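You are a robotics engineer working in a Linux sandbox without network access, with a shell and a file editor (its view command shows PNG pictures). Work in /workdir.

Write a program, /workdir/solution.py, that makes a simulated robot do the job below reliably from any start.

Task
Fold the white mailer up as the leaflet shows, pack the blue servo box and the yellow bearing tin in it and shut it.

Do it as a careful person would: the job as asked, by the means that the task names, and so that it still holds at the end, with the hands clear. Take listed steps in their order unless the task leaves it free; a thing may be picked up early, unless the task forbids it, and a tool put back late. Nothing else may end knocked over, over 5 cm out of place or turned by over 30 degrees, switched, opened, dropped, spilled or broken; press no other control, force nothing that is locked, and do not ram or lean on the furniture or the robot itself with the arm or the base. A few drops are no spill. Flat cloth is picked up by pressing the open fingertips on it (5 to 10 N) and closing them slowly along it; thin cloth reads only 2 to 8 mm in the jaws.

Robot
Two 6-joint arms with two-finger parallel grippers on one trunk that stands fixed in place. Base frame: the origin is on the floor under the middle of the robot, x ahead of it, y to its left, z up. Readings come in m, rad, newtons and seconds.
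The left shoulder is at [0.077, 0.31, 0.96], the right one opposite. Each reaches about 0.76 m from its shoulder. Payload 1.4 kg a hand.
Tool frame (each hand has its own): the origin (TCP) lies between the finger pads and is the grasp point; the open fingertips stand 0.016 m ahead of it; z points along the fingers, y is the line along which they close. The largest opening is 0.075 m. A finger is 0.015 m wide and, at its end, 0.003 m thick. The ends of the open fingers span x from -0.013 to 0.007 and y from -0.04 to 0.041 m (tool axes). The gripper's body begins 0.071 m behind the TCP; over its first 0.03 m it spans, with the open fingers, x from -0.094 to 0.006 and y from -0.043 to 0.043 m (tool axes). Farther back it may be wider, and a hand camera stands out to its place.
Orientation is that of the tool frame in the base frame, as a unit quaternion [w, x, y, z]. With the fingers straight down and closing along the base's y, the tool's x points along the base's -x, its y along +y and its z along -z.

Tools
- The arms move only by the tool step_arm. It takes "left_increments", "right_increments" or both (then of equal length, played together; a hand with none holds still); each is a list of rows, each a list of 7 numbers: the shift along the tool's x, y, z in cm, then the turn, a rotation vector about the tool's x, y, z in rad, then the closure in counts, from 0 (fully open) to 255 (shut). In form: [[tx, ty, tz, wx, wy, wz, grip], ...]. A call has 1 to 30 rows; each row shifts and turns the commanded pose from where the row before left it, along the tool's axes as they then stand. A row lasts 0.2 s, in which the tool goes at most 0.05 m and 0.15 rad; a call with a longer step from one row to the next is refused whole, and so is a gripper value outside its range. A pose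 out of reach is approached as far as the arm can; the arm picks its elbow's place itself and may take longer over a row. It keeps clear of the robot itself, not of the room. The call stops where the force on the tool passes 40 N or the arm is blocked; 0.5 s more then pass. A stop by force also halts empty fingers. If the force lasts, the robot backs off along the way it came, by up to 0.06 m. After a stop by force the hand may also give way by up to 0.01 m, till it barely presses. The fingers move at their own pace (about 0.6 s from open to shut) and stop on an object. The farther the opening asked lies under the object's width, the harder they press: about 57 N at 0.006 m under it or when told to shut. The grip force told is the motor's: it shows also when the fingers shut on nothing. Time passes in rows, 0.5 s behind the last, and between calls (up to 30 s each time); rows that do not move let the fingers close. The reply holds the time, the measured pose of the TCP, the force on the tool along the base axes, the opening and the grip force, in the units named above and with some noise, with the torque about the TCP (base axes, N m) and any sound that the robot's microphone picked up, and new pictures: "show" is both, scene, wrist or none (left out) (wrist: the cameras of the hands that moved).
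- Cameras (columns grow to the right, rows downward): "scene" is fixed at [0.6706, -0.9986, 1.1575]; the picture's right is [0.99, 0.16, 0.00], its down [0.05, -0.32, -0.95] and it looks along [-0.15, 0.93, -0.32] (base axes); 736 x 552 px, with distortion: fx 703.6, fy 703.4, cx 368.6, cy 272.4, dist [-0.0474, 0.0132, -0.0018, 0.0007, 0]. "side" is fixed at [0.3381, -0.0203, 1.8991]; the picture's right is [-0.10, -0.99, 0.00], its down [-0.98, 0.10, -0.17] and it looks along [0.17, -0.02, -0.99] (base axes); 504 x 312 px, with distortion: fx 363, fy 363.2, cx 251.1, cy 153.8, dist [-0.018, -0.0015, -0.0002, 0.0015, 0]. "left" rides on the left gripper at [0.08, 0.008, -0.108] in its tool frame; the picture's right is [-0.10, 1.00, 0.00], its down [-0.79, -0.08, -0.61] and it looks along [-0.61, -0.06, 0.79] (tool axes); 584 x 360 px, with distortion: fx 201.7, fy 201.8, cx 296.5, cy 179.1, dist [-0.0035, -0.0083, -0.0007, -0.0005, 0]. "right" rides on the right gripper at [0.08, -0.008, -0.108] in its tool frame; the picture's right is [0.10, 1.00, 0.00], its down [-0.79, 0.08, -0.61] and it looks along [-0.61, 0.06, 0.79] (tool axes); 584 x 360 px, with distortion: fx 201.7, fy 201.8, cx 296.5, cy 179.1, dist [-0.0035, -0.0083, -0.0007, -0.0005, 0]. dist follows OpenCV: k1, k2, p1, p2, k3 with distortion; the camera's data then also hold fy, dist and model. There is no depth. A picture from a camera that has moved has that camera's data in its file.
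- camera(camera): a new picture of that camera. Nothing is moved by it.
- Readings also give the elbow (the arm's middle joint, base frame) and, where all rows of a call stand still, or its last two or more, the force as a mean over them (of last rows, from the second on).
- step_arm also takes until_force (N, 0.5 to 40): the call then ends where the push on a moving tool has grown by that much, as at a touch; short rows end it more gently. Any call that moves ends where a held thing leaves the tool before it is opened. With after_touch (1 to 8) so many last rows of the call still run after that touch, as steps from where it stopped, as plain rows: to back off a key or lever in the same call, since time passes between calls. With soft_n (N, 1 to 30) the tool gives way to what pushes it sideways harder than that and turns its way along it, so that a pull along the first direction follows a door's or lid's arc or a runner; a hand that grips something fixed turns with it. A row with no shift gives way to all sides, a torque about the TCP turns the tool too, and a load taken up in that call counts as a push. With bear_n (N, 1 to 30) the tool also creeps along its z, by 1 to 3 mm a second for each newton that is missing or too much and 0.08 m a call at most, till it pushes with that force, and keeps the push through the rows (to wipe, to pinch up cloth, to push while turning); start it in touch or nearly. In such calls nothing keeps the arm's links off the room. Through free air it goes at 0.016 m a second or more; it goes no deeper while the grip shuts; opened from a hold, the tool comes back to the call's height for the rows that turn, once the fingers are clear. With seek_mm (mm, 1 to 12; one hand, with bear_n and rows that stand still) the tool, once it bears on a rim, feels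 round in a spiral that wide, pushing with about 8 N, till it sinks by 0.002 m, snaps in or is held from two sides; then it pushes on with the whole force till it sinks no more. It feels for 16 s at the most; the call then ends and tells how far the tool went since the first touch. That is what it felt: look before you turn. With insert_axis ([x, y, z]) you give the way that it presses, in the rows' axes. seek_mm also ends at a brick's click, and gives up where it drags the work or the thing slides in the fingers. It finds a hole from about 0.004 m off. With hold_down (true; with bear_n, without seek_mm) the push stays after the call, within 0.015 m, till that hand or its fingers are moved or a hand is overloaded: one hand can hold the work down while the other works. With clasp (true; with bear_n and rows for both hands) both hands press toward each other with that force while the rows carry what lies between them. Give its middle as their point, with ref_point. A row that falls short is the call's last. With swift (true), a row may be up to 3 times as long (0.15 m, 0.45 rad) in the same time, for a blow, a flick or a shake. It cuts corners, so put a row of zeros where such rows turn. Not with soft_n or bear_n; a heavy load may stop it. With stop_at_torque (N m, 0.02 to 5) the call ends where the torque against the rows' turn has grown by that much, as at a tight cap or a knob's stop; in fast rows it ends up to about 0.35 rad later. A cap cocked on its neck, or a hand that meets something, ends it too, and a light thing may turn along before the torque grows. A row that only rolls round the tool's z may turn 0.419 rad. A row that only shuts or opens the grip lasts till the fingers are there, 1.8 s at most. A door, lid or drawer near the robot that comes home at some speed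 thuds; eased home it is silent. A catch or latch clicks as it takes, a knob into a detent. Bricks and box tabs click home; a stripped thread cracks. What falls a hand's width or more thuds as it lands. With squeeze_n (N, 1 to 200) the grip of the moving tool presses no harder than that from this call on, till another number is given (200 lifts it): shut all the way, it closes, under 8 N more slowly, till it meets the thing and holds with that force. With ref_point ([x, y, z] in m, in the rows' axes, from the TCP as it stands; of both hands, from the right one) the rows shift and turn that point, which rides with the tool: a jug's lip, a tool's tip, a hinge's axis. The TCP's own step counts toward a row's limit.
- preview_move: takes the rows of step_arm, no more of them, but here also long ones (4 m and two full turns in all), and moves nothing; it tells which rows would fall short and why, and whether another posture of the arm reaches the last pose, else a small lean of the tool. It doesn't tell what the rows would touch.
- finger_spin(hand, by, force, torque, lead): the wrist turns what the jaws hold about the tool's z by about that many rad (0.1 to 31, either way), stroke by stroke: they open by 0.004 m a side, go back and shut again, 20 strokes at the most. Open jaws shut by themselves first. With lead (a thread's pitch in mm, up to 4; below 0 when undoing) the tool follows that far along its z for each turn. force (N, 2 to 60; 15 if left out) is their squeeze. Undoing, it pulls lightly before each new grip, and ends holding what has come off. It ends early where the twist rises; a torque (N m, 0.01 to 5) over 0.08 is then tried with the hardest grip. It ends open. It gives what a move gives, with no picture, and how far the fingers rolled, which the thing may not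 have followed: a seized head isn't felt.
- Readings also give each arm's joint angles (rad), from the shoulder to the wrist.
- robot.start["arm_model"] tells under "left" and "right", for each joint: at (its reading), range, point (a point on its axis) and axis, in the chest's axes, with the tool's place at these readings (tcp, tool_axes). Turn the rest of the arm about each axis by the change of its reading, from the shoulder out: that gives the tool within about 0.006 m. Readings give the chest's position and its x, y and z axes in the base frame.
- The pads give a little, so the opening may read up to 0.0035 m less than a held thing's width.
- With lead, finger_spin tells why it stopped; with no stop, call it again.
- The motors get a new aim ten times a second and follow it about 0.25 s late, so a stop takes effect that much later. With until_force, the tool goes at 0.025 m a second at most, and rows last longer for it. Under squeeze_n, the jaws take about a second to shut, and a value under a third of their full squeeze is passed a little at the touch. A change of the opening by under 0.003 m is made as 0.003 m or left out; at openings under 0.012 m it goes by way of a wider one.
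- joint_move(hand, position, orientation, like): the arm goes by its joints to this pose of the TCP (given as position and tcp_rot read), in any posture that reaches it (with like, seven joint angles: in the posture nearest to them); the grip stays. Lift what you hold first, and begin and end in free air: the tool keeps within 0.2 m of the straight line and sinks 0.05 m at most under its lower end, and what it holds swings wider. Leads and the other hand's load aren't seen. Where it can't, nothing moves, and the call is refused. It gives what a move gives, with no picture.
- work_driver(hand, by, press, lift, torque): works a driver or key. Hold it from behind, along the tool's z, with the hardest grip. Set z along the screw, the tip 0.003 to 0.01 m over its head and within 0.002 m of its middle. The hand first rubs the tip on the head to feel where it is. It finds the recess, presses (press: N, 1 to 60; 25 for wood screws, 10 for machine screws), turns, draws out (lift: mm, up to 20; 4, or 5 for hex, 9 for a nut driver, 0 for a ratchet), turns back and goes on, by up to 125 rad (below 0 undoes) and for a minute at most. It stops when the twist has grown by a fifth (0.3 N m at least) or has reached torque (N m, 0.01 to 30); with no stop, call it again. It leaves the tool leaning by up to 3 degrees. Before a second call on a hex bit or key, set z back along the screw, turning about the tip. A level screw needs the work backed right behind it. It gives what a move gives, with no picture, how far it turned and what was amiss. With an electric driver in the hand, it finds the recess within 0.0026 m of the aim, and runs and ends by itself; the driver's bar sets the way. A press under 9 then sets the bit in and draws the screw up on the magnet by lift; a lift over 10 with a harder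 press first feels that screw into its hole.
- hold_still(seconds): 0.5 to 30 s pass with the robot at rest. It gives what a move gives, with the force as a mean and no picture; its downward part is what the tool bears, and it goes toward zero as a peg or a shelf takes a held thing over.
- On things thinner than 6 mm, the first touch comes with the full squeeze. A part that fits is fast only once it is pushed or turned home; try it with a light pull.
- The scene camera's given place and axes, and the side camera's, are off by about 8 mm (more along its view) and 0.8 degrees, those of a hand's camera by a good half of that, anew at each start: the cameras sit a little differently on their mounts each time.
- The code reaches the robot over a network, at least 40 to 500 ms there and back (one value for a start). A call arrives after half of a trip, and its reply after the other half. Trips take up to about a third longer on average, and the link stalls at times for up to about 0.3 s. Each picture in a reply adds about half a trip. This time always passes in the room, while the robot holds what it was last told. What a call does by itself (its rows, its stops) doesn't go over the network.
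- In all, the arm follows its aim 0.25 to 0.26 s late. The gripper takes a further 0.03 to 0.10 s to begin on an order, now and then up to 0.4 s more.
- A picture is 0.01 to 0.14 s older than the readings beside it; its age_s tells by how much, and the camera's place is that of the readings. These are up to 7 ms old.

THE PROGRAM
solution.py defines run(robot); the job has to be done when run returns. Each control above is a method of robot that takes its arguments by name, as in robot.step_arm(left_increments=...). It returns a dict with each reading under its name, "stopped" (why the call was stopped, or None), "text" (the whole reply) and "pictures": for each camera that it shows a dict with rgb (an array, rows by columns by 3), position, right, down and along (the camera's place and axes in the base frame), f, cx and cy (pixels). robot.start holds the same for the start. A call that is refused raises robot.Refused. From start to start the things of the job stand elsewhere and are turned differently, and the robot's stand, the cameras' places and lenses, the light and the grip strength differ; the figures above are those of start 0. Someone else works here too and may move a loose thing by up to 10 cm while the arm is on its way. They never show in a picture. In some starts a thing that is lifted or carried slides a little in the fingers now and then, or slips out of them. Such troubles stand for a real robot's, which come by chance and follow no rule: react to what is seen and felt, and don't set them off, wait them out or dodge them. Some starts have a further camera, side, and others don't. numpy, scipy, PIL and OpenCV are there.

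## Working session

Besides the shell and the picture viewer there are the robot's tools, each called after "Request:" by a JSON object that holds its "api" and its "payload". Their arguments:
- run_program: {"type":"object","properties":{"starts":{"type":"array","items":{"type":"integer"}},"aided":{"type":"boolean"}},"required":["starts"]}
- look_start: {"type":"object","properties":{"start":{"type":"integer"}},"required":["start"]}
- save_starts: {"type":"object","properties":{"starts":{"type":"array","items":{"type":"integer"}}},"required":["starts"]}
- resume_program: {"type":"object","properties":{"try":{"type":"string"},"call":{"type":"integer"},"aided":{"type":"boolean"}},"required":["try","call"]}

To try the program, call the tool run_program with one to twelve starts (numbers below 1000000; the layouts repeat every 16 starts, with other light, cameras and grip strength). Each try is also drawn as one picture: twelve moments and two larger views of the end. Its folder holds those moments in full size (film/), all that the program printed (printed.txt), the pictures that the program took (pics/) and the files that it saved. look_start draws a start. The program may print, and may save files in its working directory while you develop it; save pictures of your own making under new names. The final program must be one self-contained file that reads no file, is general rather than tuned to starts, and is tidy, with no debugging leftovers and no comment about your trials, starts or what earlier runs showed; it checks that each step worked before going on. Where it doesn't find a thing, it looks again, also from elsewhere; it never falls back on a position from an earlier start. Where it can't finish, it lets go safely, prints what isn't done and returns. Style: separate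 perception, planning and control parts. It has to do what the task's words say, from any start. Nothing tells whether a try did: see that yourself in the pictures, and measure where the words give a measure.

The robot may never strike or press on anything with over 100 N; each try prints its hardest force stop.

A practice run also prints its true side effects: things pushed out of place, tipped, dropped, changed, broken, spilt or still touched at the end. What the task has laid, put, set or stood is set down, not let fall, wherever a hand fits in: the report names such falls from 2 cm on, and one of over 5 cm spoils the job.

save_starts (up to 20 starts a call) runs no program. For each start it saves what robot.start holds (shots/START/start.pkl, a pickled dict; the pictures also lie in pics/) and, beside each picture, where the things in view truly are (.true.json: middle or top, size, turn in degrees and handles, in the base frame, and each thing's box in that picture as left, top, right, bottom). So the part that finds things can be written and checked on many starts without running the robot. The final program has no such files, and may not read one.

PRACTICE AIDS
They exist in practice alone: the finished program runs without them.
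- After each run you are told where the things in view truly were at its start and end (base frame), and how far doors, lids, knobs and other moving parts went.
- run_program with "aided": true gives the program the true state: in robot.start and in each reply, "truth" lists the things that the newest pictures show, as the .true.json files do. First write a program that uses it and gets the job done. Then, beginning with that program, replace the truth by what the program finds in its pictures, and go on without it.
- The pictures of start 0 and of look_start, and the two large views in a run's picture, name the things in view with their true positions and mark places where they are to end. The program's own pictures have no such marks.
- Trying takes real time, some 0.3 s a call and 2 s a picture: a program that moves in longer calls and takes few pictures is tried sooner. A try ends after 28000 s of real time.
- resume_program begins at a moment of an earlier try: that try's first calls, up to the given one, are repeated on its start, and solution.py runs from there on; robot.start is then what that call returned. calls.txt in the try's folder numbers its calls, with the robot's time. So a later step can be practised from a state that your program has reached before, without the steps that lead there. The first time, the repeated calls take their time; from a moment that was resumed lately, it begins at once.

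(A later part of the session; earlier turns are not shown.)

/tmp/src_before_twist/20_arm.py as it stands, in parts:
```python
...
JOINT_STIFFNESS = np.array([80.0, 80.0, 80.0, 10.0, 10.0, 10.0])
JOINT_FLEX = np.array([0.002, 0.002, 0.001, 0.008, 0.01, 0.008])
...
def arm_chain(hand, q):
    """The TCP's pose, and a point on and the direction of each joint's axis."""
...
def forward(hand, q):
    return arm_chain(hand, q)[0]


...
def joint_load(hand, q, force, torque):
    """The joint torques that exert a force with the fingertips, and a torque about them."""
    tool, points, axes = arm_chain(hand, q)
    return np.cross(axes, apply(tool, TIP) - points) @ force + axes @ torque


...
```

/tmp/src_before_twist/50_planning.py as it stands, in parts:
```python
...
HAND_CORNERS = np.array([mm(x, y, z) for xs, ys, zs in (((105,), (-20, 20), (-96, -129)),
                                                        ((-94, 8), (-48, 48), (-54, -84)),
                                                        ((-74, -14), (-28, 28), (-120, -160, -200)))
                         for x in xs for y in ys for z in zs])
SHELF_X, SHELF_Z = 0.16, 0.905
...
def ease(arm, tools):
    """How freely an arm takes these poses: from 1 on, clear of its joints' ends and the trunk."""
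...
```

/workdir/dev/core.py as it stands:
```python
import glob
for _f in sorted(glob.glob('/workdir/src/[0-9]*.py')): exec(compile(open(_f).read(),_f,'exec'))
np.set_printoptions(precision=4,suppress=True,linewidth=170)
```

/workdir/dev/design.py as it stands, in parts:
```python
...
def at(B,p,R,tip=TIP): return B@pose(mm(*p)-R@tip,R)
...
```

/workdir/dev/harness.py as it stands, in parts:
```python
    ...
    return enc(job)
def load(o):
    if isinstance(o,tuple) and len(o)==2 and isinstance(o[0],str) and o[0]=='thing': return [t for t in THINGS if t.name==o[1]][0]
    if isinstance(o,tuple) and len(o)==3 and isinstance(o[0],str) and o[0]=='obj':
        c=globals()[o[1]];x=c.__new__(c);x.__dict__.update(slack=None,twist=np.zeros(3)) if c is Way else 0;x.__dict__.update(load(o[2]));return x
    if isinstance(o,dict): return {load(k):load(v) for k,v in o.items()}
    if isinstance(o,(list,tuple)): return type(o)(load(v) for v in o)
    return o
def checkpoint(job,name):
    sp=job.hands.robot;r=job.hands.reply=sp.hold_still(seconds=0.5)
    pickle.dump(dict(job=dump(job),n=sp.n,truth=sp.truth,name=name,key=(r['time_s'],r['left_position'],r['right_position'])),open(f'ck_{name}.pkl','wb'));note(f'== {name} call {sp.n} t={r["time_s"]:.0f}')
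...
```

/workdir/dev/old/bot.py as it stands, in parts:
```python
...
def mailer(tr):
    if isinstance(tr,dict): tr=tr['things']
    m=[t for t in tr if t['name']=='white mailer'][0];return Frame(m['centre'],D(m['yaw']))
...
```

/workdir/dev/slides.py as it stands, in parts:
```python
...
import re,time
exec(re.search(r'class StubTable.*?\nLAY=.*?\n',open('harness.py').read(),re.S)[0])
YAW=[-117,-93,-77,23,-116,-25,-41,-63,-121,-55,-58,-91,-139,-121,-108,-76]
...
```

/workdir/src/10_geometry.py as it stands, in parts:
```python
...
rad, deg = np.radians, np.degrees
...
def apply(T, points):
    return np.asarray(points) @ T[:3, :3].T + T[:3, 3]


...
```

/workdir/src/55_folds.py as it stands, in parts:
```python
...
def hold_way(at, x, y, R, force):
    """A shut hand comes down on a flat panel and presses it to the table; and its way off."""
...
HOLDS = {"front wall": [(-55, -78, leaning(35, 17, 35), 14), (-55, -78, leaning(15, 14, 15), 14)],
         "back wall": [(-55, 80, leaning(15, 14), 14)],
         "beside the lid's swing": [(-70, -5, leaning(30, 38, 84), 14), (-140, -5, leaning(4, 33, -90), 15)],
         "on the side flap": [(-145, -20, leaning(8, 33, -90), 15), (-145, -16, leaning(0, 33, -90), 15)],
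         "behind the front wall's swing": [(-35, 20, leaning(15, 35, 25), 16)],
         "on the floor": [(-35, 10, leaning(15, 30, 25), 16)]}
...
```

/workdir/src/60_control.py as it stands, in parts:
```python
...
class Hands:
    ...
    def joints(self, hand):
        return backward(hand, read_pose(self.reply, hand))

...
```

Request:
{"api": "run_program", "payload": {"starts": [23,19,28,20,22,25], "aided": true}}

```text
start 23: the program ran to its end; ended at 423 s after 194 calls; force stops 1, the hardest at 41 N; side effects: none; picture: runs/103_start23/film.png
truly, at the start (base frame, m): white mailer middle [0.298, 0.017, 0.741], turned -63.0 degrees; blue servo box middle [0.414, 0.326, 0.75], turned 143.0 degrees; white mailer inside top [0.301, 0.019, 0.743], turned -63.0 degrees; yellow bearing tin middle [0.373, -0.312, 0.748], turned 22.0 degrees; white mailer right outer wall middle [0.357, -0.097, 0.741], turned to -0.0 degrees (shut 90.0, open 0.0); white mailer right front ear middle [0.278, -0.128, 0.741], turned to -0.0 degrees (shut 90.0, open 0.0); white mailer right wall top middle [0.372, -0.126, 0.741], turned to 0.0 degrees (shut 90.0, open 0.0); white mailer right inner wall middle [0.387, -0.155, 0.741], turned to 0.0 degrees (shut 90.0, open 0.0); white mailer right back ear middle [0.428, -0.051, 0.741], turned to 0.0 degrees (shut 90.0, open 0.0); white mailer front wall middle [0.222, -0.022, 0.741], turned to 0.0 degrees (shut 90.0, open 0.0); white mailer back wall middle [0.374, 0.057, 0.741], turned to -0.0 degrees (shut 90.0, open 0.0); white mailer right lid wing middle [0.5, -0.001, 0.741], turned to 0.0 degrees (shut 90.0, open 0.0); white mailer lid middle [0.449, 0.095, 0.741], turned to -0.0 degrees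 (shut 90.0, open 0.0); white mailer left front ear middle [0.167, 0.084, 0.741], turned to -0.0 degrees (shut 90.0, open 0.0); white mailer left outer wall middle [0.239, 0.131, 0.741], turned to -0.0 degrees (shut 90.0, open 0.0); white mailer left back ear middle [0.318, 0.162, 0.741], turned to 0.0 degrees (shut 90.0, open 0.0)
truly, at the end (base frame, m): white mailer middle [0.314, 0.02, 0.743], turned -89.0 degrees; blue servo box middle [0.414, 0.42, 0.75], turned -160.0 degrees; white mailer inside top [0.318, 0.02, 0.744], turned -89.0 degrees; yellow bearing tin middle [0.392, -0.416, 0.748], turned -66.0 degrees; white mailer right inner wall middle [0.317, -0.172, 0.75], turned to 15.6 degrees (shut 90.0, open 0.0); white mailer left inner wall middle [0.312, 0.207, 0.761], turned to 35.6 degrees (shut 90.0, open 0.0); white mailer right wall top middle [0.316, -0.141, 0.743], turned to -1.4 degrees (shut 90.0, open 0.0); white mailer right back ear middle [0.399, -0.099, 0.75], turned to 0.2 degrees (shut 90.0, open 0.0); white mailer right outer wall middle [0.316, -0.108, 0.743], turned to 0.1 degrees (shut 90.0, open 0.0); white mailer left wall top middle [0.312, 0.181, 0.743], turned to 1.7 degrees (shut 90.0, open 0.0); white mailer left back ear middle [0.396, 0.141, 0.75], turned to 0.0 degrees (shut 90.0, open 0.0); white mailer left outer wall middle [0.313, 0.148, 0.743], turned to 0.3 degrees (shut 90.0, open 0.0); white mailer right lid wing middle [0.482, -0.086, 0.774], turned to 0.2 degrees (shut 90.0, open 0.0); white mailer right front ear middle [0.233, -0.101, 0.755], turned to 0.1 degrees (shut 90.0, open 0.0); white mailer left lid wing middle [0.479, 0.131, 0.774], turned to 0.1 degrees (shut 90.0, open 0.0); white mailer left front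 ear middle [0.231, 0.139, 0.755], turned to -0.0 degrees (shut 90.0, open 0.0)
truly, parts that move: white mailer right outer wall turns from 90 (shut) to 0 (open) degrees: -0 at the start, -2.2 to 3.6 on the way, 0.1 at the end; white mailer right front ear turns from 90 (shut) to 0 (open) degrees: -0 at the start, -0 to 0.3 on the way, 0.1 at the end; white mailer right wall top turns from 90 (shut) to 0 (open) degrees: 0 at the start, -6.1 to 1.6 on the way, -1.4 at the end; white mailer right inner wall turns from 90 (shut) to 0 (open) degrees: 0 at the start, 0 to 50.5 on the way, 15.6 at the end; white mailer right back ear turns from 90 (shut) to 0 (open) degrees: 0 at the start, 0 to 0.4 on the way, 0.2 at the end; white mailer front wall turns from 90 (shut) to 0 (open) degrees: 0 at the start, 0 to 24 on the way, 22.7 at the end; white mailer back wall turns from 90 (shut) to 0 (open) degrees: -0 at the start, -0 to 24 on the way, 18.1 at the end; white mailer right lid wing turns from 90 (shut) to 0 (open) degrees: 0 at the start, 0 to 0.2 on the way, 0.2 at the end
While folding the back wall: a pose was out of reach.
While folding the back wall: a pose was out of reach.
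While folding the back wall: stopped in row 14 (right hand): the force on the tool passed its limit at 41 N.

start 19: the program ran to its end; ended at 689 s after 249 calls; force stops 0; side effects: parcel is still touched; picture: runs/103_start19/film.png
truly, at the start (base frame, m): white mailer middle [0.394, -0.128, 0.741], turned 23.0 degrees; blue servo box middle [0.42, 0.22, 0.75], turned -29.0 degrees; white mailer inside top [0.393, -0.125, 0.743], turned 23.0 degrees; yellow bearing tin middle [0.482, -0.361, 0.748], turned 75.0 degrees; white mailer lid middle [0.327, 0.028, 0.741], turned to -0.0 degrees (shut 90.0, open 0.0); white mailer left lid wing middle [0.227, -0.014, 0.741], turned to 0.0 degrees (shut 90.0, open 0.0); white mailer tuck flap middle [0.295, 0.102, 0.741], turned to -0.0 degrees (shut 90.0, open 0.0); white mailer back wall middle [0.36, -0.049, 0.741], turned to -0.0 degrees (shut 90.0, open 0.0); white mailer left back ear middle [0.251, -0.098, 0.741], turned to 0.0 degrees (shut 90.0, open 0.0); white mailer right lid wing middle [0.427, 0.072, 0.741], turned to 0.0 degrees (shut 90.0, open 0.0); white mailer right back ear middle [0.471, -0.003, 0.741], turned to 0.0 degrees (shut 90.0, open 0.0); white mailer left outer wall middle [0.277, -0.179, 0.741], turned to -0.0 degrees (shut 90.0, open 0.0); white mailer left wall top middle [0.247, -0.192, 0.741], turned to -0.0 degrees (shut 90.0, open 0.0); white mailer left inner wall middle [0.217, -0.205, 0.741], turned to -0.0 degrees (shut 90.0, open 0.0); white mailer right outer wall middle [0.512, -0.078, 0.741], turned to -0.0 degrees (shut 90.0, open 0.0); white mailer left front ear middle [0.318, -0.254, 0.741], turned to -0.0 degrees (shut 90.0, open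 0.0)
truly, at the end (base frame, m): white mailer middle [0.397, 0.008, 0.741], turned -89.0 degrees; blue servo box middle [0.408, 0.422, 0.75], turned 21.0 degrees; white mailer inside top [0.401, 0.008, 0.743], turned -89.0 degrees; yellow bearing tin middle [0.468, -0.4, 0.748], turned -15.0 degrees; white mailer left back ear middle [0.435, 0.11, 0.775], turned to 74.4 degrees (shut 90.0, open 0.0); white mailer back wall middle [0.461, 0.009, 0.77], turned to 76.4 degrees (shut 90.0, open 0.0); white mailer left front ear middle [0.352, 0.108, 0.776], turned to 75.8 degrees (shut 90.0, open 0.0); white mailer front wall middle [0.331, 0.006, 0.769], turned to 69.7 degrees (shut 90.0, open 0.0); white mailer left outer wall middle [0.395, 0.136, 0.742], turned to 0.1 degrees (shut 90.0, open 0.0); white mailer left wall top middle [0.394, 0.168, 0.742], turned to -0.1 degrees (shut 90.0, open 0.0); white mailer right inner wall middle [0.401, -0.165, 0.778], turned to 26.5 degrees (shut 90.0, open 0.0); white mailer lid middle [0.48, 0.009, 0.852], turned to 0.9 degrees (shut 90.0, open 0.0); white mailer left lid wing middle [0.474, 0.117, 0.854], turned to 10.8 degrees (shut 90.0, open 0.0); white mailer right lid wing middle [0.482, -0.099, 0.853], turned to 0.4 degrees (shut 90.0, open 0.0); white mailer left inner wall middle [0.394, 0.198, 0.753], turned to 23.9 degrees (shut 90.0, open 0.0); white mailer right wall top middle [0.4, -0.152, 0.749], turned to 37.5 degrees (shut 90.0, open 0.0)
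truly, parts that move: white mailer lid turns from 90 (shut) to 0 (open) degrees: -0 at the start, -0 to 4.1 on the way, 0.9 at the end; white mailer left lid wing turns from 90 (shut) to 0 (open) degrees: 0 at the start, 0 to 31.3 on the way, 10.8 at the end; white mailer tuck flap turns from 90 (shut) to 0 (open) degrees: -0 at the start, -0 to -0 on the way, -0 at the end; white mailer back wall turns from 90 (shut) to 0 (open) degrees: -0 at the start, -0 to 145.6 on the way, 76.4 at the end; white mailer left back ear turns from 90 (shut) to 0 (open) degrees: 0 at the start, -20.1 to 74.6 on the way, 74.4 at the end; white mailer right lid wing turns from 90 (shut) to 0 (open) degrees: 0 at the start, 0 to 0.6 on the way, 0.4 at the end; white mailer right back ear turns from 90 (shut) to 0 (open) degrees: 0 at the start, -20.1 to 85.1 on the way, 85.1 at the end; white mailer left outer wall turns from 90 (shut) to 0 (open) degrees: -0 at the start, -0.1 to 9 on the way, 0.1 at the end

start 28: the program ran to its end; ended at 799 s after 329 calls; force stops 2, the hardest at 40 N; side effects: none; picture: runs/103_start28/film.png
truly, at the start (base frame, m): white mailer middle [0.427, 0.054, 0.741], turned -139.0 degrees; blue servo box middle [0.4, 0.32, 0.75], turned 137.0 degrees; white mailer inside top [0.43, 0.051, 0.743], turned -139.0 degrees; yellow bearing tin middle [0.501, -0.326, 0.748], turned 18.0 degrees; white mailer right inner wall middle [0.281, -0.073, 0.741], turned to 0.0 degrees (shut 90.0, open 0.0); white mailer right wall top middle [0.306, -0.052, 0.741], turned to 0.0 degrees (shut 90.0, open 0.0); white mailer right outer wall middle [0.331, -0.03, 0.741], turned to -0.0 degrees (shut 90.0, open 0.0); white mailer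 right back ear middle [0.392, -0.089, 0.741], turned to 0.0 degrees (shut 90.0, open 0.0); white mailer right front ear middle [0.281, 0.039, 0.741], turned to -0.0 degrees (shut 90.0, open 0.0); white mailer right lid wing middle [0.457, -0.147, 0.741], turned to 0.0 degrees (shut 90.0, open 0.0); white mailer back wall middle [0.484, -0.011, 0.741], turned to -0.0 degrees (shut 90.0, open 0.0); white mailer front wall middle [0.371, 0.118, 0.741], turned to 0.0 degrees (shut 90.0, open 0.0); white mailer lid middle [0.539, -0.075, 0.741], turned to -0.0 degrees (shut 90.0, open 0.0); white mailer tuck flap middle [0.592, -0.136, 0.741], turned to -0.0 degrees (shut 90.0, open 0.0); white mailer left back ear middle [0.573, 0.068, 0.741], turned to 0.0 degrees (shut 90.0, open 0.0); white mailer left outer wall middle [0.524, 0.137, 0.741], turned to -0.0 degrees (shut 90.0, open 0.0)
truly, at the end (base frame, m): white mailer middle [0.255, 0.009, 0.797], turned -118.0 degrees; blue servo box middle [0.401, 0.414, 0.75], turned -161.0 degrees; white mailer inside top [0.257, 0.008, 0.793], turned -118.0 degrees; yellow bearing tin middle [0.488, -0.419, 0.748], turned -16.0 degrees; white mailer right inner wall middle [0.256, -0.14, 0.809], turned to 26.6 degrees (shut 90.0, open 0.0); white mailer right wall top middle [0.224, -0.137, 0.804], turned to 48.4 degrees (shut 90.0, open 0.0); white mailer right front ear middle [0.231, -0.09, 0.84], turned to 80.5 degrees (shut 90.0, open 0.0); white mailer left wall top middle [0.361, 0.105, 0.806], turned to 46.6 degrees (shut 90.0, open 0.0); white mailer right outer wall middle [0.215, -0.107, 0.8], turned to 39.9 degrees (shut 90.0, open 0.0); white mailer left front ear middle [0.323, 0.086, 0.84], turned to 78.5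 degrees (shut 90.0, open 0.0); white mailer right lid wing middle [0.315, -0.145, 0.742], turned to 1.3 degrees (shut 90.0, open 0.0); white mailer left outer wall middle [0.329, 0.101, 0.801], turned to 52.2 degrees (shut 90.0, open 0.0); white mailer right back ear middle [0.241, -0.098, 0.766], turned to 75.2 degrees (shut 90.0, open 0.0); white mailer left inner wall middle [0.356, 0.075, 0.808], turned to 67.1 degrees (shut 90.0, open 0.0); white mailer left back ear middle [0.335, 0.08, 0.766], turned to 79.2 degrees (shut 90.0, open 0.0); white mailer front wall middle [0.27, 0.001, 0.863], turned to 79.1 degrees (shut 90.0, open 0.0)
truly, parts that move: white mailer right inner wall turns from 90 (shut) to 0 (open) degrees: 0 at the start, -0.6 to 53.1 on the way, 26.6 at the end; white mailer right wall top turns from 90 (shut) to 0 (open) degrees: 0 at the start, -0.2 to 61.2 on the way, 48.4 at the end; white mailer right outer wall turns from 90 (shut) to 0 (open) degrees: -0 at the start, -0.1 to 73.8 on the way, 39.9 at the end; white mailer right back ear turns from 90 (shut) to 0 (open) degrees: 0 at the start, -19.8 to 83.7 on the way, 75.2 at the end; white mailer right front ear turns from 90 (shut) to 0 (open) degrees: -0 at the start, -3.5 to 83.5 on the way, 80.5 at the end; white mailer right lid wing turns from 90 (shut) to 0 (open) degrees: 0 at the start, 0 to 1.4 on the way, 1.3 at the end; white mailer back wall turns from 90 (shut) to 0 (open) degrees: -0 at the start, -0 to 145.4 on the way, 80 at the end; white mailer front wall turns from 90 (shut) to 0 (open) degrees: 0 at the start, 0 to 135.1 on the way, 79.1 at the end
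While sliding the mailer into reach: stopped in row 20 (right hand): the force on the tool passed its limit at 40 N.
While folding the left ears: the left hand was held back.
While locking the left side wall: stopped in row 13 (left hand): the force on the tool passed its limit at 40 N.
While sliding the mailer into reach: the right hand cannot reach its way.
While sliding the mailer into reach: the right hand cannot reach its way.
While sliding the mailer into reach: the right hand cannot reach its way.
While sliding the mailer into reach: the right hand cannot reach its way.
While sliding the mailer into reach: the right hand cannot reach its way.
While sliding the mailer into reach: the right hand cannot reach its way.

start 20: the program ran to its end; ended at 982 s after 368 calls; force stops 0; side effects: none; picture: runs/103_start20/film.png
truly, at the start (base frame, m): white mailer middle [0.366, -0.091, 0.741], turned -116.0 degrees; blue servo box middle [0.496, 0.329, 0.75], turned 176.0 degrees; white mailer inside top [0.369, -0.093, 0.743], turned -116.0 degrees; yellow bearing tin middle [0.397, -0.339, 0.748], turned -10.0 degrees; white mailer left front ear middle [0.341, 0.054, 0.741], turned to -0.0 degrees (shut 90.0, open 0.0); white mailer left wall top middle [0.436, 0.054, 0.741], turned to 0.0 degrees (shut 90.0, open 0.0); white mailer left outer wall middle [0.421, 0.024, 0.741], turned to -0.0 degrees (shut 90.0, open 0.0); white mailer left inner wall middle [0.45, 0.083, 0.741], turned to 0.0 degrees (shut 90.0, open 0.0); white mailer front wall middle [0.288, -0.054, 0.741], turned to 0.0 degrees (shut 90.0, open 0.0); white mailer left back ear middle [0.494, -0.02, 0.741], turned to 0.0 degrees (shut 90.0, open 0.0);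 white mailer back wall middle [0.443, -0.128, 0.741], turned to -0.0 degrees (shut 90.0, open 0.0); white mailer right front ear middle [0.237, -0.162, 0.741], turned to -0.0 degrees (shut 90.0, open 0.0); white mailer right inner wall middle [0.282, -0.265, 0.741], turned to 0.0 degrees (shut 90.0, open 0.0); white mailer left lid wing middle [0.567, -0.067, 0.741], turned to 0.0 degrees (shut 90.0, open 0.0); white mailer right outer wall middle [0.31, -0.206, 0.741], turned to -0.0 degrees (shut 90.0, open 0.0); white mailer right wall top middle [0.296, -0.236, 0.741], turned to 0.0 degrees (shut 90.0, open 0.0)
truly, at the end (base frame, m): white mailer right wall top middle [0.416, -0.105, 0.801], turned to 85.5 degrees (shut 90.0, open 0.0); white mailer left wall top middle [0.405, 0.085, 0.801], turned to 79.9 degrees (shut 90.0, open 0.0); white mailer right outer wall middle [0.416, -0.109, 0.771], turned to 89.5 degrees (shut 90.0, open 0.0); white mailer left outer wall middle [0.405, 0.088, 0.771], turned to 89.6 degrees (shut 90.0, open 0.0); white mailer right inner wall middle [0.416, -0.101, 0.772], turned to 93.8 degrees (shut 90.0, open 0.0); white mailer left inner wall middle [0.406, 0.081, 0.773], turned to 99.3 degrees (shut 90.0, open 0.0); white mailer lid middle [0.411, -0.01, 0.798], turned to 91.3 degrees (shut 90.0, open 0.0); white mailer front wall middle [0.354, -0.013, 0.771], turned to 89.2 degrees (shut 90.0, open 0.0)
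truly, parts that move: white mailer left front ear turns from 90 (shut) to 0 (open) degrees: -0 at the start, -3.2 to 92.2 on the way, 89.5 at the end; white mailer left wall top turns from 90 (shut) to 0 (open) degrees: 0 at the start, -0.4 to 80.4 on the way, 79.9 at the end; white mailer left outer wall turns from 90 (shut) to 0 (open) degrees: -0 at the start, -0.1 to 90.4 on the way, 89.6 at the end; white mailer left inner wall turns from 90 (shut) to 0 (open) degrees: 0 at the start, 0 to 121.2 on the way, 99.3 at the end; white mailer front wall turns from 90 (shut) to 0 (open) degrees: 0 at the start, 0 to 100.7 on the way, 89.2 at the end; white mailer left back ear turns from 90 (shut) to 0 (open) degrees: 0 at the start, -22.2 to 91.8 on the way, 89.5 at the end; white mailer back wall turns from 90 (shut) to 0 (open) degrees: -0 at the start, -0 to 146.4 on the way, 91.1 at the end; white mailer right front ear turns from 90 (shut) to 0 (open) degrees: -0 at the start, -3.2 to 90 on the way, 89.5 at the end
While folding the front wall: the left hand was held back.

start 22: the program ran to its end; ended at 694 s after 278 calls; force stops 0; side effects: parcel is still touched; picture: runs/103_start22/film.png
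truly, at the start (base frame, m): white mailer middle [0.469, -0.124, 0.741], turned -41.0 degrees; blue servo box middle [0.477, 0.207, 0.75], turned -158.0 degrees; white mailer inside top [0.471, -0.121, 0.743], turned -41.0 degrees; yellow bearing tin middle [0.441, -0.332, 0.748], turned -179.0 degrees; white mailer front wall middle [0.413, -0.189, 0.741], turned to 0.0 degrees (shut 90.0, open 0.0); white mailer left front ear middle [0.323, -0.11, 0.741], turned to -0.0 degrees (shut 90.0, open 0.0); white mailer right front ear middle [0.504, -0.266, 0.741], turned to -0.0 degrees (shut 90.0, open 0.0); white mailer left outer wall middle [0.372, -0.04, 0.741], turned to -0.0 degrees (shut 90.0, open 0.0); white mailer left wall top middle [0.347, -0.019, 0.741], turned to 0.0 degrees (shut 90.0, open 0.0); white mailer left inner wall middle [0.322, 0.002, 0.741], turned to 0.0 degrees (shut 90.0, open 0.0); white mailer right outer wall middle [0.566, -0.207, 0.741], turned to -0.0 degrees (shut 90.0, open 0.0); white mailer back wall middle [0.525, -0.058, 0.741], turned to -0.0 degrees (shut 90.0, open 0.0); white mailer right wall top middle [0.591, -0.229, 0.741], turned to 0.0 degrees (shut 90.0, open 0.0); white mailer left back ear middle [0.433, 0.019, 0.741], turned to 0.0 degrees (shut 90.0, open 0.0); white mailer right inner wall middle [0.615, -0.25, 0.741], turned to 0.0 degrees (shut 90.0, open 0.0); white mailer right back ear middle [0.615, -0.138, 0.741], turned to 0.0 degrees (shut 90.0, open 0.0)
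truly, at the end (base frame, m): white mailer middle [0.412, 0.011, 0.741], turned -89.0 degrees; blue servo box middle [0.475, 0.427, 0.75], turned -163.0 degrees; white mailer inside top [0.416, 0.011, 0.743], turned -89.0 degrees; yellow bearing tin middle [0.438, -0.405, 0.748], turned -108.0 degrees; white mailer left back ear middle [0.451, 0.113, 0.775], turned to 73.7 degrees (shut 90.0, open 0.0); white mailer left front ear middle [0.369, 0.11, 0.776], turned to 79.0 degrees (shut 90.0, open 0.0); white mailer back wall middle [0.476, 0.012, 0.77], turned to 75.7 degrees (shut 90.0, open 0.0); white mailer front wall middle [0.346, 0.01, 0.769], turned to 71.3 degrees (shut 90.0, open 0.0); white mailer left outer wall middle [0.41, 0.139, 0.742], turned to 0.3 degrees (shut 90.0, open 0.0); white mailer right inner wall middle [0.414, -0.158, 0.781], turned to 28.9 degrees (shut 90.0, open 0.0); white mailer left wall top middle [0.41, 0.172, 0.742], turned to -0.4 degrees (shut 90.0, open 0.0); white mailer lid middle [0.496, 0.012, 0.852], turned to 0.9 degrees (shut 90.0, open 0.0); white mailer left lid wing middle [0.491, 0.12, 0.854], turned to 10.8 degrees (shut 90.0, open 0.0); white mailer right wall top middle [0.414, -0.149, 0.751], turned to 40.1 degrees (shut 90.0, open 0.0); white mailer right lid wing middle [0.498, -0.097, 0.853], turned to 0.2 degrees (shut 90.0, open 0.0); white mailer left inner wall middle [0.41, 0.202, 0.753], turned to 22.1 degrees (shut 90.0, open 0.0)
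truly, parts that move: white mailer front wall turns from 90 (shut) to 0 (open) degrees: 0 at the start, 0 to 100 on the way, 71.3 at the end; white mailer left front ear turns from 90 (shut) to 0 (open) degrees: -0 at the start, -0.8 to 81.6 on the way, 79 at the end; white mailer right front ear turns from 90 (shut) to 0 (open) degrees: -0 at the start, -0.8 to 88.7 on the way, 77.9 at the end; white mailer left outer wall turns from 90 (shut) to 0 (open) degrees: -0 at the start, -0.1 to 4.2 on the way, 0.3 at the end; white mailer left wall top turns from 90 (shut) to 0 (open) degrees: 0 at the start, -0.5 to 6.7 on the way, -0.4 at the end; white mailer left inner wall turns from 90 (shut) to 0 (open) degrees: 0 at the start, -0.4 to 49.5 on the way, 22.1 at the end; white mailer right outer wall turns from 90 (shut) to 0 (open) degrees: -0 at the start, -0.1 to 38.7 on the way, 6.5 at the end; white mailer back wall turns from 90 (shut) to 0 (open) degrees: -0 at the start, -0 to 146.8 on the way, 75.7 at the end
While folding the front wall: the left hand was held back.

start 25: the program ran to its end; ended at 912 s after 312 calls; force stops 1, the hardest at 40 N; side effects: none; picture: runs/103_start25/film.png
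truly, at the start (base frame, m): white mailer middle [0.394, -0.123, 0.741], turned -55.0 degrees; blue servo box middle [0.507, 0.205, 0.75], turned 125.0 degrees; white mailer inside top [0.398, -0.121, 0.743], turned -55.0 degrees; yellow bearing tin middle [0.493, -0.389, 0.748], turned -43.0 degrees; white mailer front wall middle [0.324, -0.173, 0.741], turned to 0.0 degrees (shut 90.0, open 0.0); white mailer right front ear middle [0.394, -0.27, 0.741], turned to -0.0 degrees (shut 90.0, open 0.0); white mailer right outer wall middle [0.468, -0.228, 0.741], turned to -0.0 degrees (shut 90.0, open 0.0); white mailer left front ear middle [0.256, -0.074, 0.741], turned to -0.0 degrees (shut 90.0, open 0.0); white mailer right wall top middle [0.487, -0.255, 0.741], turned to 0.0 degrees (shut 90.0, open 0.0); white mailer right inner wall middle [0.505, -0.282, 0.741], turned to 0.0 degrees (shut 90.0, open 0.0); white mailer left outer wall middle [0.321, -0.019, 0.741], turned to -0.0 degrees (shut 90.0, open 0.0); white mailer back wall middle [0.465, -0.074, 0.741], turned to -0.0 degrees (shut 90.0, open 0.0); white mailer right back ear middle [0.533, -0.173, 0.741], turned to 0.0 degrees (shut 90.0, open 0.0); white mailer left wall top middle [0.302, 0.008, 0.741], turned to 0.0 degrees (shut 90.0, open 0.0); white mailer left inner wall middle [0.284, 0.035, 0.741], turned to 0.0 degrees (shut 90.0, open 0.0); white mailer left back ear middle [0.395, 0.023, 0.741], turned to 0.0 degrees (shut 90.0, open 0.0)
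truly, at the end (base frame, m): white mailer middle [0.371, -0.079, 0.796], turned -142.0 degrees; blue servo box middle [0.502, 0.414, 0.75], turned -165.0 degrees; white mailer inside top [0.372, -0.081, 0.793], turned -142.0 degrees; yellow bearing tin middle [0.486, -0.421, 0.748], turned -16.0 degrees; white mailer right inner wall middle [0.312, -0.213, 0.813], turned to 25.9 degrees (shut 90.0, open 0.0); white mailer right wall top middle [0.284, -0.199, 0.806], turned to 49.6 degrees (shut 90.0, open 0.0); white mailer right front ear middle [0.307, -0.159, 0.844], turned to 79.1 degrees (shut 90.0, open 0.0); white mailer right outer wall middle [0.288, -0.168, 0.801], turned to 41.8 degrees (shut 90.0, open 0.0); white mailer right back ear middle [0.316, -0.174, 0.766], turned to 74.4 degrees (shut 90.0, open 0.0); white mailer right lid wing middle [0.364, -0.247, 0.742], turned to 1.2 degrees (shut 90.0, open 0.0); white mailer front wall middle [0.378, -0.088, 0.866], turned to 73.5 degrees (shut 90.0, open 0.0); white mailer left front ear middle [0.463, -0.037, 0.844], turned to 80.9 degrees (shut 90.0, open 0.0); white mailer left outer wall middle [0.477, -0.022, 0.801], turned to 45.5 degrees (shut 90.0, open 0.0); white mailer lid middle [0.449, -0.179, 0.742], turned to 0.1 degrees (shut 90.0, open 0.0); white mailer back wall middle [0.397, -0.113, 0.742], turned to 76.5 degrees (shut 90.0, open 0.0); white mailer left wall top middle [0.508, -0.028, 0.807], turned to 45.9 degrees (shut 90.0, open 0.0)
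truly, parts that move: white mailer front wall turns from 90 (shut) to 0 (open) degrees: 0 at the start, 0 to 135.7 on the way, 73.5 at the end; white mailer right front ear turns from 90 (shut) to 0 (open) degrees: -0 at the start, -4.6 to 82.1 on the way, 79.1 at the end; white mailer right outer wall turns from 90 (shut) to 0 (open) degrees: -0 at the start, -0.2 to 70.4 on the way, 41.8 at the end; white mailer left front ear turns from 90 (shut) to 0 (open) degrees: -0 at the start, -4.6 to 95.6 on the way, 80.9 at the end; white mailer right wall top turns from 90 (shut) to 0 (open) degrees: 0 at the start, 0 to 54 on the way, 49.6 at the end; white mailer right inner wall turns from 90 (shut) to 0 (open) degrees: 0 at the start, 0 to 49.1 on the way, 25.9 at the end; white mailer left outer wall turns from 90 (shut) to 0 (open) degrees: -0 at the start, -0.1 to 90.9 on the way, 45.5 at the end; white mailer back wall turns from 90 (shut) to 0 (open) degrees: -0 at the start, -0 to 145.7 on the way, 76.5 at the end
While sliding the mailer into reach: the left hand was held back.
While locking the left side wall: stopped in row 13 (left hand): the force on the tool passed its limit at 40 N.
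While sliding the mailer into reach: the right hand cannot reach its way.
```

```bash
cd /workdir; dev/sm | cut -c1-900
```

```text
## 103_start23 survey@46(0) prepare@91(2) score@116(3) tip@165(5) [#166 right hand out of reach, row 14 (row 14: the arm would meet the robot's body; short by 0.0] [#168 right hand out of reach, row 4 (row 4: the arm would meet the robot's body; short by 0.013] [#169 right hand out of reach, row 1 (row 1: the arm would meet the robot's body; short by 0.017] [#170 right hand out of reach, row 1 (row 1: the arm would meet the robot's body; short by 0.017] [#176 right hand out of reach, row 8 (row 8: the arm would meet the robot's body; short by 0.003] [#177 right hand out of reach, row 6 (row 6: the arm would meet the robot's body; short by 0.017] [#179 right hand out of reach, row 4 (row 4: the arm would meet the robot's body; short by 0.01 ] [#180 right hand out of reach, row 1 (row 1: the arm would meet the robot's body; short by 0.017] [#181 right hand out of reach, row 1 (row 1: the a
   <run_path>.Unfinished: folding the back wall 
   END FW=23 BW=18 LIW=36 RIW=16 @314,20,-89 tilt 1 calls 194 real 480 from 20:16:18
## 103_start19 survey@46(0) prepare@100(3) score@125(3) tip@147(2) walls@187(4) ears@209(2) 
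   <run_path>.Unfinished: folding the right outer wall 
   END FW=70 BW=76 LFE=76 LBE=74 LLW=11 LIW=24 RFE=81 RBE=85 ROW=5 RWT=38 RIW=26 @397,8,-89 calls 249 real 881 from 20:15:52
## 103_start22 survey@46(0) prepare@100(3) score@125(3) tip@147(2) walls@215(7) ears@238(2) 
   <run_path>.Unfinished: folding the right outer wall 
   END FW=71 BW=76 LFE=79 LBE=74 LLW=11 LIW=22 RFE=78 RBE=88 ROW=6 RWT=40 RIW=29 @412,11,-89 calls 278 real 899 from 20:15:53
## 103_start25 survey@46(0) prepare@99(3) score@116(2) tip@138(2) walls@169(3) ears@191(2) sides@234(6) [#244 row 13 (left hand): 40 N] 
   <run_path>.Unfinished: sliding the mailer into reach 
   END FW=74 BW=76 LFE=81 LBE=81 LLW=10 LOW=46 LWT=46 LIW=62 RFE=79 RBE=74 ROW=42 RWT=50 RIW=26 @371,-79,-142 tilt 76 calls 312 real 1090 from 20:15:54
## 103_start20 survey@46(0) prepare@91(2) score@108(2) tip@130(2) walls@189(6) ears@212(2) sides@255(6) left@282(1) right@298(1) pack@337(2) shut@368(3) 
   END FW=89 BW=91 L=91 TF=88 LFE=90 LBE=90 LLW=103 LOW=90 LWT=80 LIW=99 RFE=90 RBE=90 RLW=103 ROW=90 RWT=86 RIW=94 @411,-10,-87 calls 368 real 1220 from 20:16:21
## 103_start28 survey@46(0) [#82 row 20 (right hand): 40 N] prepare@107(4) score@124(2) tip@146(2) walls@186(4) ears@217(3) sides@260(6) [#270 row 13 (left hand): 40 N] [#301 left hand out of reach, row 9 (row 9: joint 4 at its end (1 is at the shoulder); short by ] 
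   <run_path>.Unfinished: sliding the mailer into reach 
   END FW=79 BW=80 LFE=78 LBE=79 LLW=10 LOW=52 LWT=47 LIW=67 RFE=80 RBE=75 ROW=40 RWT=48 RIW=27 @255,9,-118 tilt 80 calls 329 real 1000 from 20:15:53
```

```bash
cd /workdir; for s in 25 28; do echo "#### $s"; sed 's/  */ /g;s/\[ /[/g' runs/103_start$s/log.txt | awk '/== sides/{p=1} p' | cut -c1-170 | head -16; done; for s in 19; do echo "#### $s"; sed 's/  */ /g;s/\[ /[/g' runs/103_start$s/log.txt | awk '/== tip/{p=1} p' | cut -c1-150 | head -60; done
```

```text
#### 25
== sides call 234 t=696
 238 roll l[-188 -21 138] w0/32 F3 FW=80 BW=84 LBE=79 LLW=10 RBE=77 ROW=36 @406,16,-93
 #240 stopped in row 25 (left hand): the held thing left the tool; the commanded pose is now the measured one
 241 roll l[-89 -13 17] w27/2 F5 BW=81 LFE=89 LBE=89 LOW=89 LWT=61 LIW=99 RBE=75 @407,16,-93
 242 roll l[-96 -14 16] w8/32 F2 LIW=118 @407,16,-93
 243 release r[193 -32 138] w0/45 F1 @407,16,-93
 #244 stopped in row 13 (left hand): the force on the tool passed its limit at 40 N 
 244 roll l[-100 -18 9] w25/0 F3 LWT=66 LIW=110 @407,16,-94
 245 back_off l[-68 -10 101] w45/1 F2 LWT=59 LIW=83 @369,40,-94 tilt 27
 246 back_off r[261 11 218] w20/0 F2 @369,40,-94 tilt 28
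 247 gather l[-160 62 138] w0/30 F3 r[210 154 138] w0/34 F1 LFE=81 LBE=79 LOW=52 LWT=48 LIW=65 @283,77,-108 tilt 79
LOOK 251 gather: FW=80 BW=82 LBE=79 LLW=10 LOW=52 LWT=48 LIW=65 ROW=36 @283,77,-108 tilt 79
 252 hold l[-141 39 121] w0/40 F1 @274,-2,-106 tilt 80
 253 slide l[-110 155 115] w0/40 F1 L=0 @274,-2,-106 tilt 80
 254 settle l[-108 158 114] w0/40 F1 @274,-2,-106 tilt 80
 255 release l[-270 19 141] w0/45 F2 @274,-2,-106 tilt 80
#### 28
== sides call 260 t=658
 264 roll l[-189 -23 140] w0/10 F4 FW=80 BW=84 LBE=74 LOW=43 RBE=78 ROW=41 @398,-2,-90
 #266 stopped in row 30 (left hand): the held thing left the tool; the commanded pose is now the measured one
 267 roll l[-87 -13 24] w27/3 F11 BW=79 LFE=89 LBE=89 LOW=89 LIW=105 RBE=76 @398,-2,-90
 268 roll l[-94 -13 23] w11/19 F5 LWT=54 LIW=121 @398,-2,-90
 269 release r[190 -29 139] w0/10 F2 LWT=58 @398,-2,-91 tilt 1
 #270 stopped in row 13 (left hand): the force on the tool passed its limit at 40 N 
 270 roll l[-99 -19 10] w25/1 F2 BW=82 LWT=61 LIW=114 @394,4,-92
 271 back_off l[-66 -13 102] w45/1 F1 LWT=57 LIW=86 @361,25,-90 tilt 26
 272 back_off r[265 8 223] w20/0 F2 @360,25,-90 tilt 26
 273 gather l[-143 38 138] w0/24 F1 r[199 211 137] w0/10 F1 BW=79 LFE=79 LBE=79 LOW=52 LWT=46 LIW=67 @273,83,-118 tilt 79
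LOOK 277 gather: FW=80 BW=79 LBE=79 LOW=52 LWT=46 LIW=67 ROW=40 @273,83,-118 tilt 79
 278 hold l[-137 33 119] w0/34 F1 @254,9,-118 tilt 80
 279 slide l[-136 142 115] w0/34 F2 @255,9,-118 tilt 80
 280 settle l[-133 146 115] w0/35 F3 @255,9,-118 tilt 80
 281 release l[-261 -24 141] w0/39 F2 @255,9,-118 tilt 80
#### 19
== tip call 147 t=366
 149 hold r[72 -8 6] w0/17 F22 BW=19 ROW=1 @375,25,-90
 152 lift_lid l[-183 119 84] w0/22 F4 BW=54 L=3 LLW=15 @385,22,-95
 153 gather l[-187 -58 133] w0/23 F2 @386,22,-95
LOOK 156 gather: BW=54 L=3 LLW=15 @386,22,-95
 158 hold r[147 -21 4] w0/16 F19 @386,23,-96
 163 back_wall l[-165 116 116] w0/23 F5 BW=131 LBE=-8 RBE=-8 @381,25,-94
 164 release r[194 -25 141] w0/16 F1 @381,26,-94
 165 gather l[-184 -21 135] w0/23 F4 r[194 -25 141] w0/18 F1 @381,26,-94
LOOK 169 gather: BW=131 LBE=-8 RBE=-8 @381,26,-94
 170 hold l[-64 60 119] w2/50 F2 BW=88 LLW=3 @377,24,-94
 171 slide l[-63 63 119] w2/50 F3 @394,7,-88
 172 settle l[-64 62 119] w2/50 F5 @395,7,-89
 173 release l[-208 -24 140] w0/34 F3 LLW=11 @395,7,-89
 174 gather l[-190 -20 140] w0/34 F2 r[188 -21 140] w0/17 F3 @395,7,-89
LOOK 178 gather: BW=87 LLW=11 @395,7,-89
 179 hold r[35 15 9] w0/17 F21 BW=84 @395,7,-89
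 182 front_wall l[-42 -84 109] w0/34 F3 FW=79 @396,7,-89
 183 gather l[-189 -28 139] w0/34 F3 @396,7,-89
LOOK 186 gather: FW=79 BW=84 @396,7,-89
== walls call 187 t=492
 189 act l[-120 -26 98] w0/35 F1 FW=72 LFE=80 @396,7,-89
 193 act l[-170 -7 94] w0/34 F3 FW=70 BW=77 LFE=76 LBE=75 @396,7,-89
 194 gather l[-188 -27 136] w0/34 F3 @396,8,-89
LOOK 197 gather: FW=70 BW=77 LFE=76 LBE=75 @396,8,-89
 198 release r[190 -28 138] w0/17 F3 @396,8,-89
 199 hold l[-37 10 10] w0/34 F21 @396,8,-89
 201 act r[118 -33 103] w0/16 F2 RFE=81 @396,8,-89
 204 act r[168 -9 96] w0/16 F4 RBE=72 @396,8,-89
 205 gather r[189 -29 140] w0/17 F2 @396,8,-89
LOOK 208 gather: RFE=80 RBE=72 @396,8,-89
== ears call 209 t=566
 211 lift r[224 -22 83] w11/0 F3 ROW=9 RIW=47 @396,8,-89
 212 gather r[188 -28 141] w0/12 F2 @396,8,-89
LOOK 215 gather: ROW=9 RIW=47 @396,8,-89
 217 crease r[158 -42 3] w6/21 F13 ROW=-0 RWT=18 RIW=62 @396,8,-89
 219 crease r[162 -48 103] w35/0 F2 ROW=6 RWT=33 RIW=48 @397,8,-89
 220 gather r[190 -29 140] w0/37 F3 @397,8,-89
LOOK 223 gather: ROW=6 RWT=33 @397,8,-89
 225 crease r[156 -45 3] w3/21 F12 ROW=-0 RWT=62 RIW=14 @397,8,-89
 227 crease r[162 -47 101] w35/0 F1 ROW=6 RWT=49 RIW=32 @397,8,-89
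 228 gather r[190 -29 139] w0/34 F3 @397,8,-89
LOOK 231 gather: RWT=49 RIW=32 @397,8,-89
 233 stand_up r[192 -44 94] w68/0 F4 RBE=84 RWT=38 RIW=26 @397,8,-89
 234 gather r[190 -28 138] w0/13 F1 @397,8,-89
LOOK 237 gather: RBE=84 RWT=38 RIW=26 @397,8,-89
 239 stand_up r[192 -46 94] w68/0 F3 @397,8,-89
 240 gather r[188 -28 138] w0/7 F2 @397,8,-89
LOOK 243 gather: @397,8,-89
 245 stand_up r[192 -45 94] w68/0 F2 @397,8,-89
 246 gather r[188 -28 140] w0/34 F1 @397,8,-89
LOOK 249 gather: @397,8,-89
in achieve
 raise Unfinished(goal)
<run_path>.Unfinished: folding the right outer wall

END FW=70 BW=76 LFE=76 LBE=74 LLW=11 LIW=24 RFE=81 RBE=85 ROW=5 RWT=38 RIW=26 @397,8,-89 calls 249 real 881 from 20:15:52
```

```bash
cd /workdir/dev; cat > t.py <<'E'
import pickle,glob,re
for d in sorted(glob.glob('/workdir/runs/10[1-3]*')):
    L=open(d+'/log.txt').read().split('\n');st={};on=False;out=[]
    for l in L:
        if l.startswith('END'): break
        for k,v in re.findall(r'([A-Z]+)=(-?\d+)',l): st[k]=int(v)
        if l.startswith('== walls'): out.append('walls FW%d BW%d |'%(st['FW'],st['BW']))
        if l.startswith('== ears'): on=True;out.append(' '.join(f'{k}{st.get(k)}' for k in('FW','BW','RFE','RBE','LFE','LBE'))+' |')
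        if l.startswith('== sides'): on=False
        if on and l.startswith('LOOK'):
            tag=prev.split()[1];s='R' if ' r[' in prev else 'L';out.append(f"{s}{tag[0]}({st.get(s+'OW',0)},{st.get(s+'WT',0)},{st.get(s+'IW',0)})")
        if re.match(r' \d+ (lift|crease|stand)',l): prev=l
    if out: print(d.split('/')[-1][:3]+d.split('start')[1],*out)
E
python3 t.py
```

```text
10112 walls FW84 BW79 |
1015 walls FW83 BW79 |
1018 walls FW81 BW82 | FW74 BW78 RFE79 RBE72 LFE80 LBE72 | Rl(31,0,24) Rc(9,48,27) Rs(43,48,27) Ll(32,0,24) Lc(11,50,25) Ls(46,50,25)
10216 walls FW77 BW83 | FW71 BW77 RFE79 RBE72 LFE76 LBE74 | Rl(30,0,23) Rc(10,44,27) Rs(43,44,27) Ll(32,0,26) Lc(11,49,24) Ls(44,49,24)
10218 walls FW79 BW84 | FW73 BW77 RFE77 RBE75 LFE77 LBE74 | Rl(34,0,22) Rc(14,57,11) Rs(46,57,11) Ll(29,2,25) Lc(11,46,26) Ls(44,46,26)
10219 walls FW79 BW85 | FW70 BW77 RFE80 RBE71 LFE79 LBE73 | Rl(31,0,25) Rc(11,45,28) Rs(45,45,28) Ll(32,1,24) Lc(11,49,26) Ls(45,49,26)
10221 walls FW79 BW85 | FW71 BW78 RFE80 RBE74 LFE76 LBE72 | Rl(33,0,22) Rc(12,47,25) Rs(45,47,25) Ll(32,0,22) Lc(12,44,26) Ls(45,44,26)
10228 walls FW79 BW85 | FW72 BW76 RFE81 RBE75 LFE74 LBE74 | Rl(33,0,24) Rc(11,49,25) Rs(45,49,25) Ll(32,0,25) Lc(11,47,29) Ls(45,47,29)
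10319 walls FW79 BW84 | FW70 BW77 RFE80 RBE72 LFE76 LBE75 | Rl(9,0,47) Rc(6,33,48) Rc(6,49,32) Rs(6,38,26) Rs(6,38,26) Rs(6,38,26)
10320 walls FW80 BW85 | FW72 BW78 RFE81 RBE75 LFE76 LBE74 | Rl(35,0,18) Rc(13,50,18) Rs(46,50,18) Ll(32,0,26) Lc(10,49,26) Ls(45,49,26)
10322 walls FW78 BW84 | FW71 BW75 RFE78 RBE76 LFE79 LBE74 | Rl(16,0,40) Rc(8,40,40) Rc(7,46,36) Rs(7,40,29) Rs(7,40,29) Rs(7,40,29)
10325 walls FW80 BW84 | FW71 BW77 RFE80 RBE75 LFE78 LBE75 | Rl(32,0,24) Rc(10,50,24) Rs(42,50,26) Ll(33,0,24) Lc(12,51,19) Ls(47,51,19)
10328 walls FW79 BW83 | FW72 BW76 RFE80 RBE76 LFE75 LBE74 | Rl(32,0,26) Rc(10,49,27) Rs(45,49,27) Ll(32,0,23) Lc(12,49,23) Ls(46,49,23)
```

```bash
cd /workdir; sed 's/  */ /g;s/\[ /[/g' runs/103_start23/log.txt | awk '/== score/{p=1} p' | cut -c1-200 | head -42 | grep -v "gather\|find"; grep -h "world shift" runs/103_start23/log.txt; cd dev; cat > t.py <<'E'
from design import *
import pickle
src=open('harness.py').read();exec(src[src.index('def load('):src.index('def checkpoint')])
job=load(pickle.load(open('/workdir/runs/103_start23/ck_tip.pkl','rb'))['job']);arm=job.hands.arms['right']
print(job.mailer.place[:3,3],deg(arm.errors[0]),arm.errors[4])
for h in HOLDS["beside the lid's swing"]:
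  on=hold_way(job.at('right'),*h)[0];print('ease',ease(arm,on))
  for w in on:
    q=arm.joints(w.tool);cmd=forward('right',q+joint_load('right',q,w.push,w.twist)*(1/JOINT_STIFFNESS+JOINT_FLEX))
    for T in(w.tool,cmd):
        c=apply(T,HAND_CORNERS);k=np.maximum(c[:,0]-SHELF_X,c[:,2]-SHELF_Z).argmin();print(c[k].round(3),HAND_CORNERS[k],end=' ')
    print(arm_chain('right',q)[1][3].round(3))
E
python3 t.py
```

```text
== score call 116 t=246
 117 hold r[55 -82 7] w0/16 F21 @330,-9,-91
 119 act l[-188 15 59] w0/17 F3 LIW=37 @330,-9,-91
 120 release r[188 25 138] w0/16 F2 @330,-9,-91
 121 act l[-214 36 84] w34/0 F6 LIW=28 @328,23,-91
 127 hold r[56 -81 8] w0/17 F20 @328,23,-91
 129 act l[-186 18 59] w2/31 F3 FW=24 LOW=3 LWT=3 LIW=40 ROW=3 @323,24,-91 tilt 24
 130 release r[191 34 138] w0/16 F2 @323,24,-91 tilt 24
 131 act l[-245 32 83] w34/0 F2 @330,25,-91
 137 slide l[-151 66 0] w0/27 F5 r[154 65 1] w0/16 F4 LIW=37 ROW=0 @326,7,-90
 138 settle l[-151 65 1] w0/28 F5 r[154 64 1] w0/17 F4 @324,2,-90
 139 slide l[-163 75 58] w0/28 F2 r[167 70 60] w0/16 F3 @323,1,-90
 145 hold r[54 79 7] w0/16 F17 @323,1,-90
 147 act l[-189 -4 53] w0/42 F3 LOW=-0 @323,1,-90
 148 release r[190 32 139] w0/16 F1 @323,1,-90
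 149 act l[-212 -21 86] w34/0 F2 LWT=-1 LIW=27 @315,35,-93
 155 hold r[55 76 7] w0/17 F18 @315,35,-93
 157 act l[-186 -11 53] w2/32 F3 BW=24 LWT=2 LIW=42 ROW=4 @321,36,-94 tilt 24
 158 release r[188 41 141] w0/16 F2 ROW=1 @321,36,-94 tilt 24
 159 act l[-248 -18 84] w34/0 F3 LIW=36 @314,36,-93
== tip call 165 t=385
 #166 right hand out of reach, approached as far as the arm can: row 14 (row 14: the arm would meet the robot's body; short by 0.015 m and 0.052 rad)
 166 hold r[143 -12 2] w0/16 F17 BW=20 @314,36,-93
 167 back_off l[-237 44 215] w20/0 F2 @314,36,-93
 #168 right hand out of reach, approached as far as the arm can: row 4 (row 4: the arm would meet the robot's body; short by 0.013 m and 0.0 rad)
 168 back_off r[135 -11 9] w19/0 F12 @314,36,-93
 #169 right hand out of reach, approached as far as the arm can: row 1 (row 1: the arm would meet the robot's body; short by 0.017 m and 0.052 rad)
 169 back_off r[135 -11 9] w19/0 F12 @314,36,-93
 #170 right hand out of reach, approached as far as the arm can: row 1 (row 1: the arm would meet the robot's body; short by 0.017 m and 0.052 rad)
 170 back_off r[135 -11 9] w19/0 F11 @314,36,-93
world shift [-13.1  -0.2] 0.5Traceback (most recent call last):
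  File "/workdir/dev/t.py", line 4, in <module>
    job=load(pickle.load(open('/workdir/runs/103_start23/ck_tip.pkl','rb'))['job']);arm=job.hands.arms['right']
  File "<string>", line 4, in load
KeyError: 'DevJob'
```

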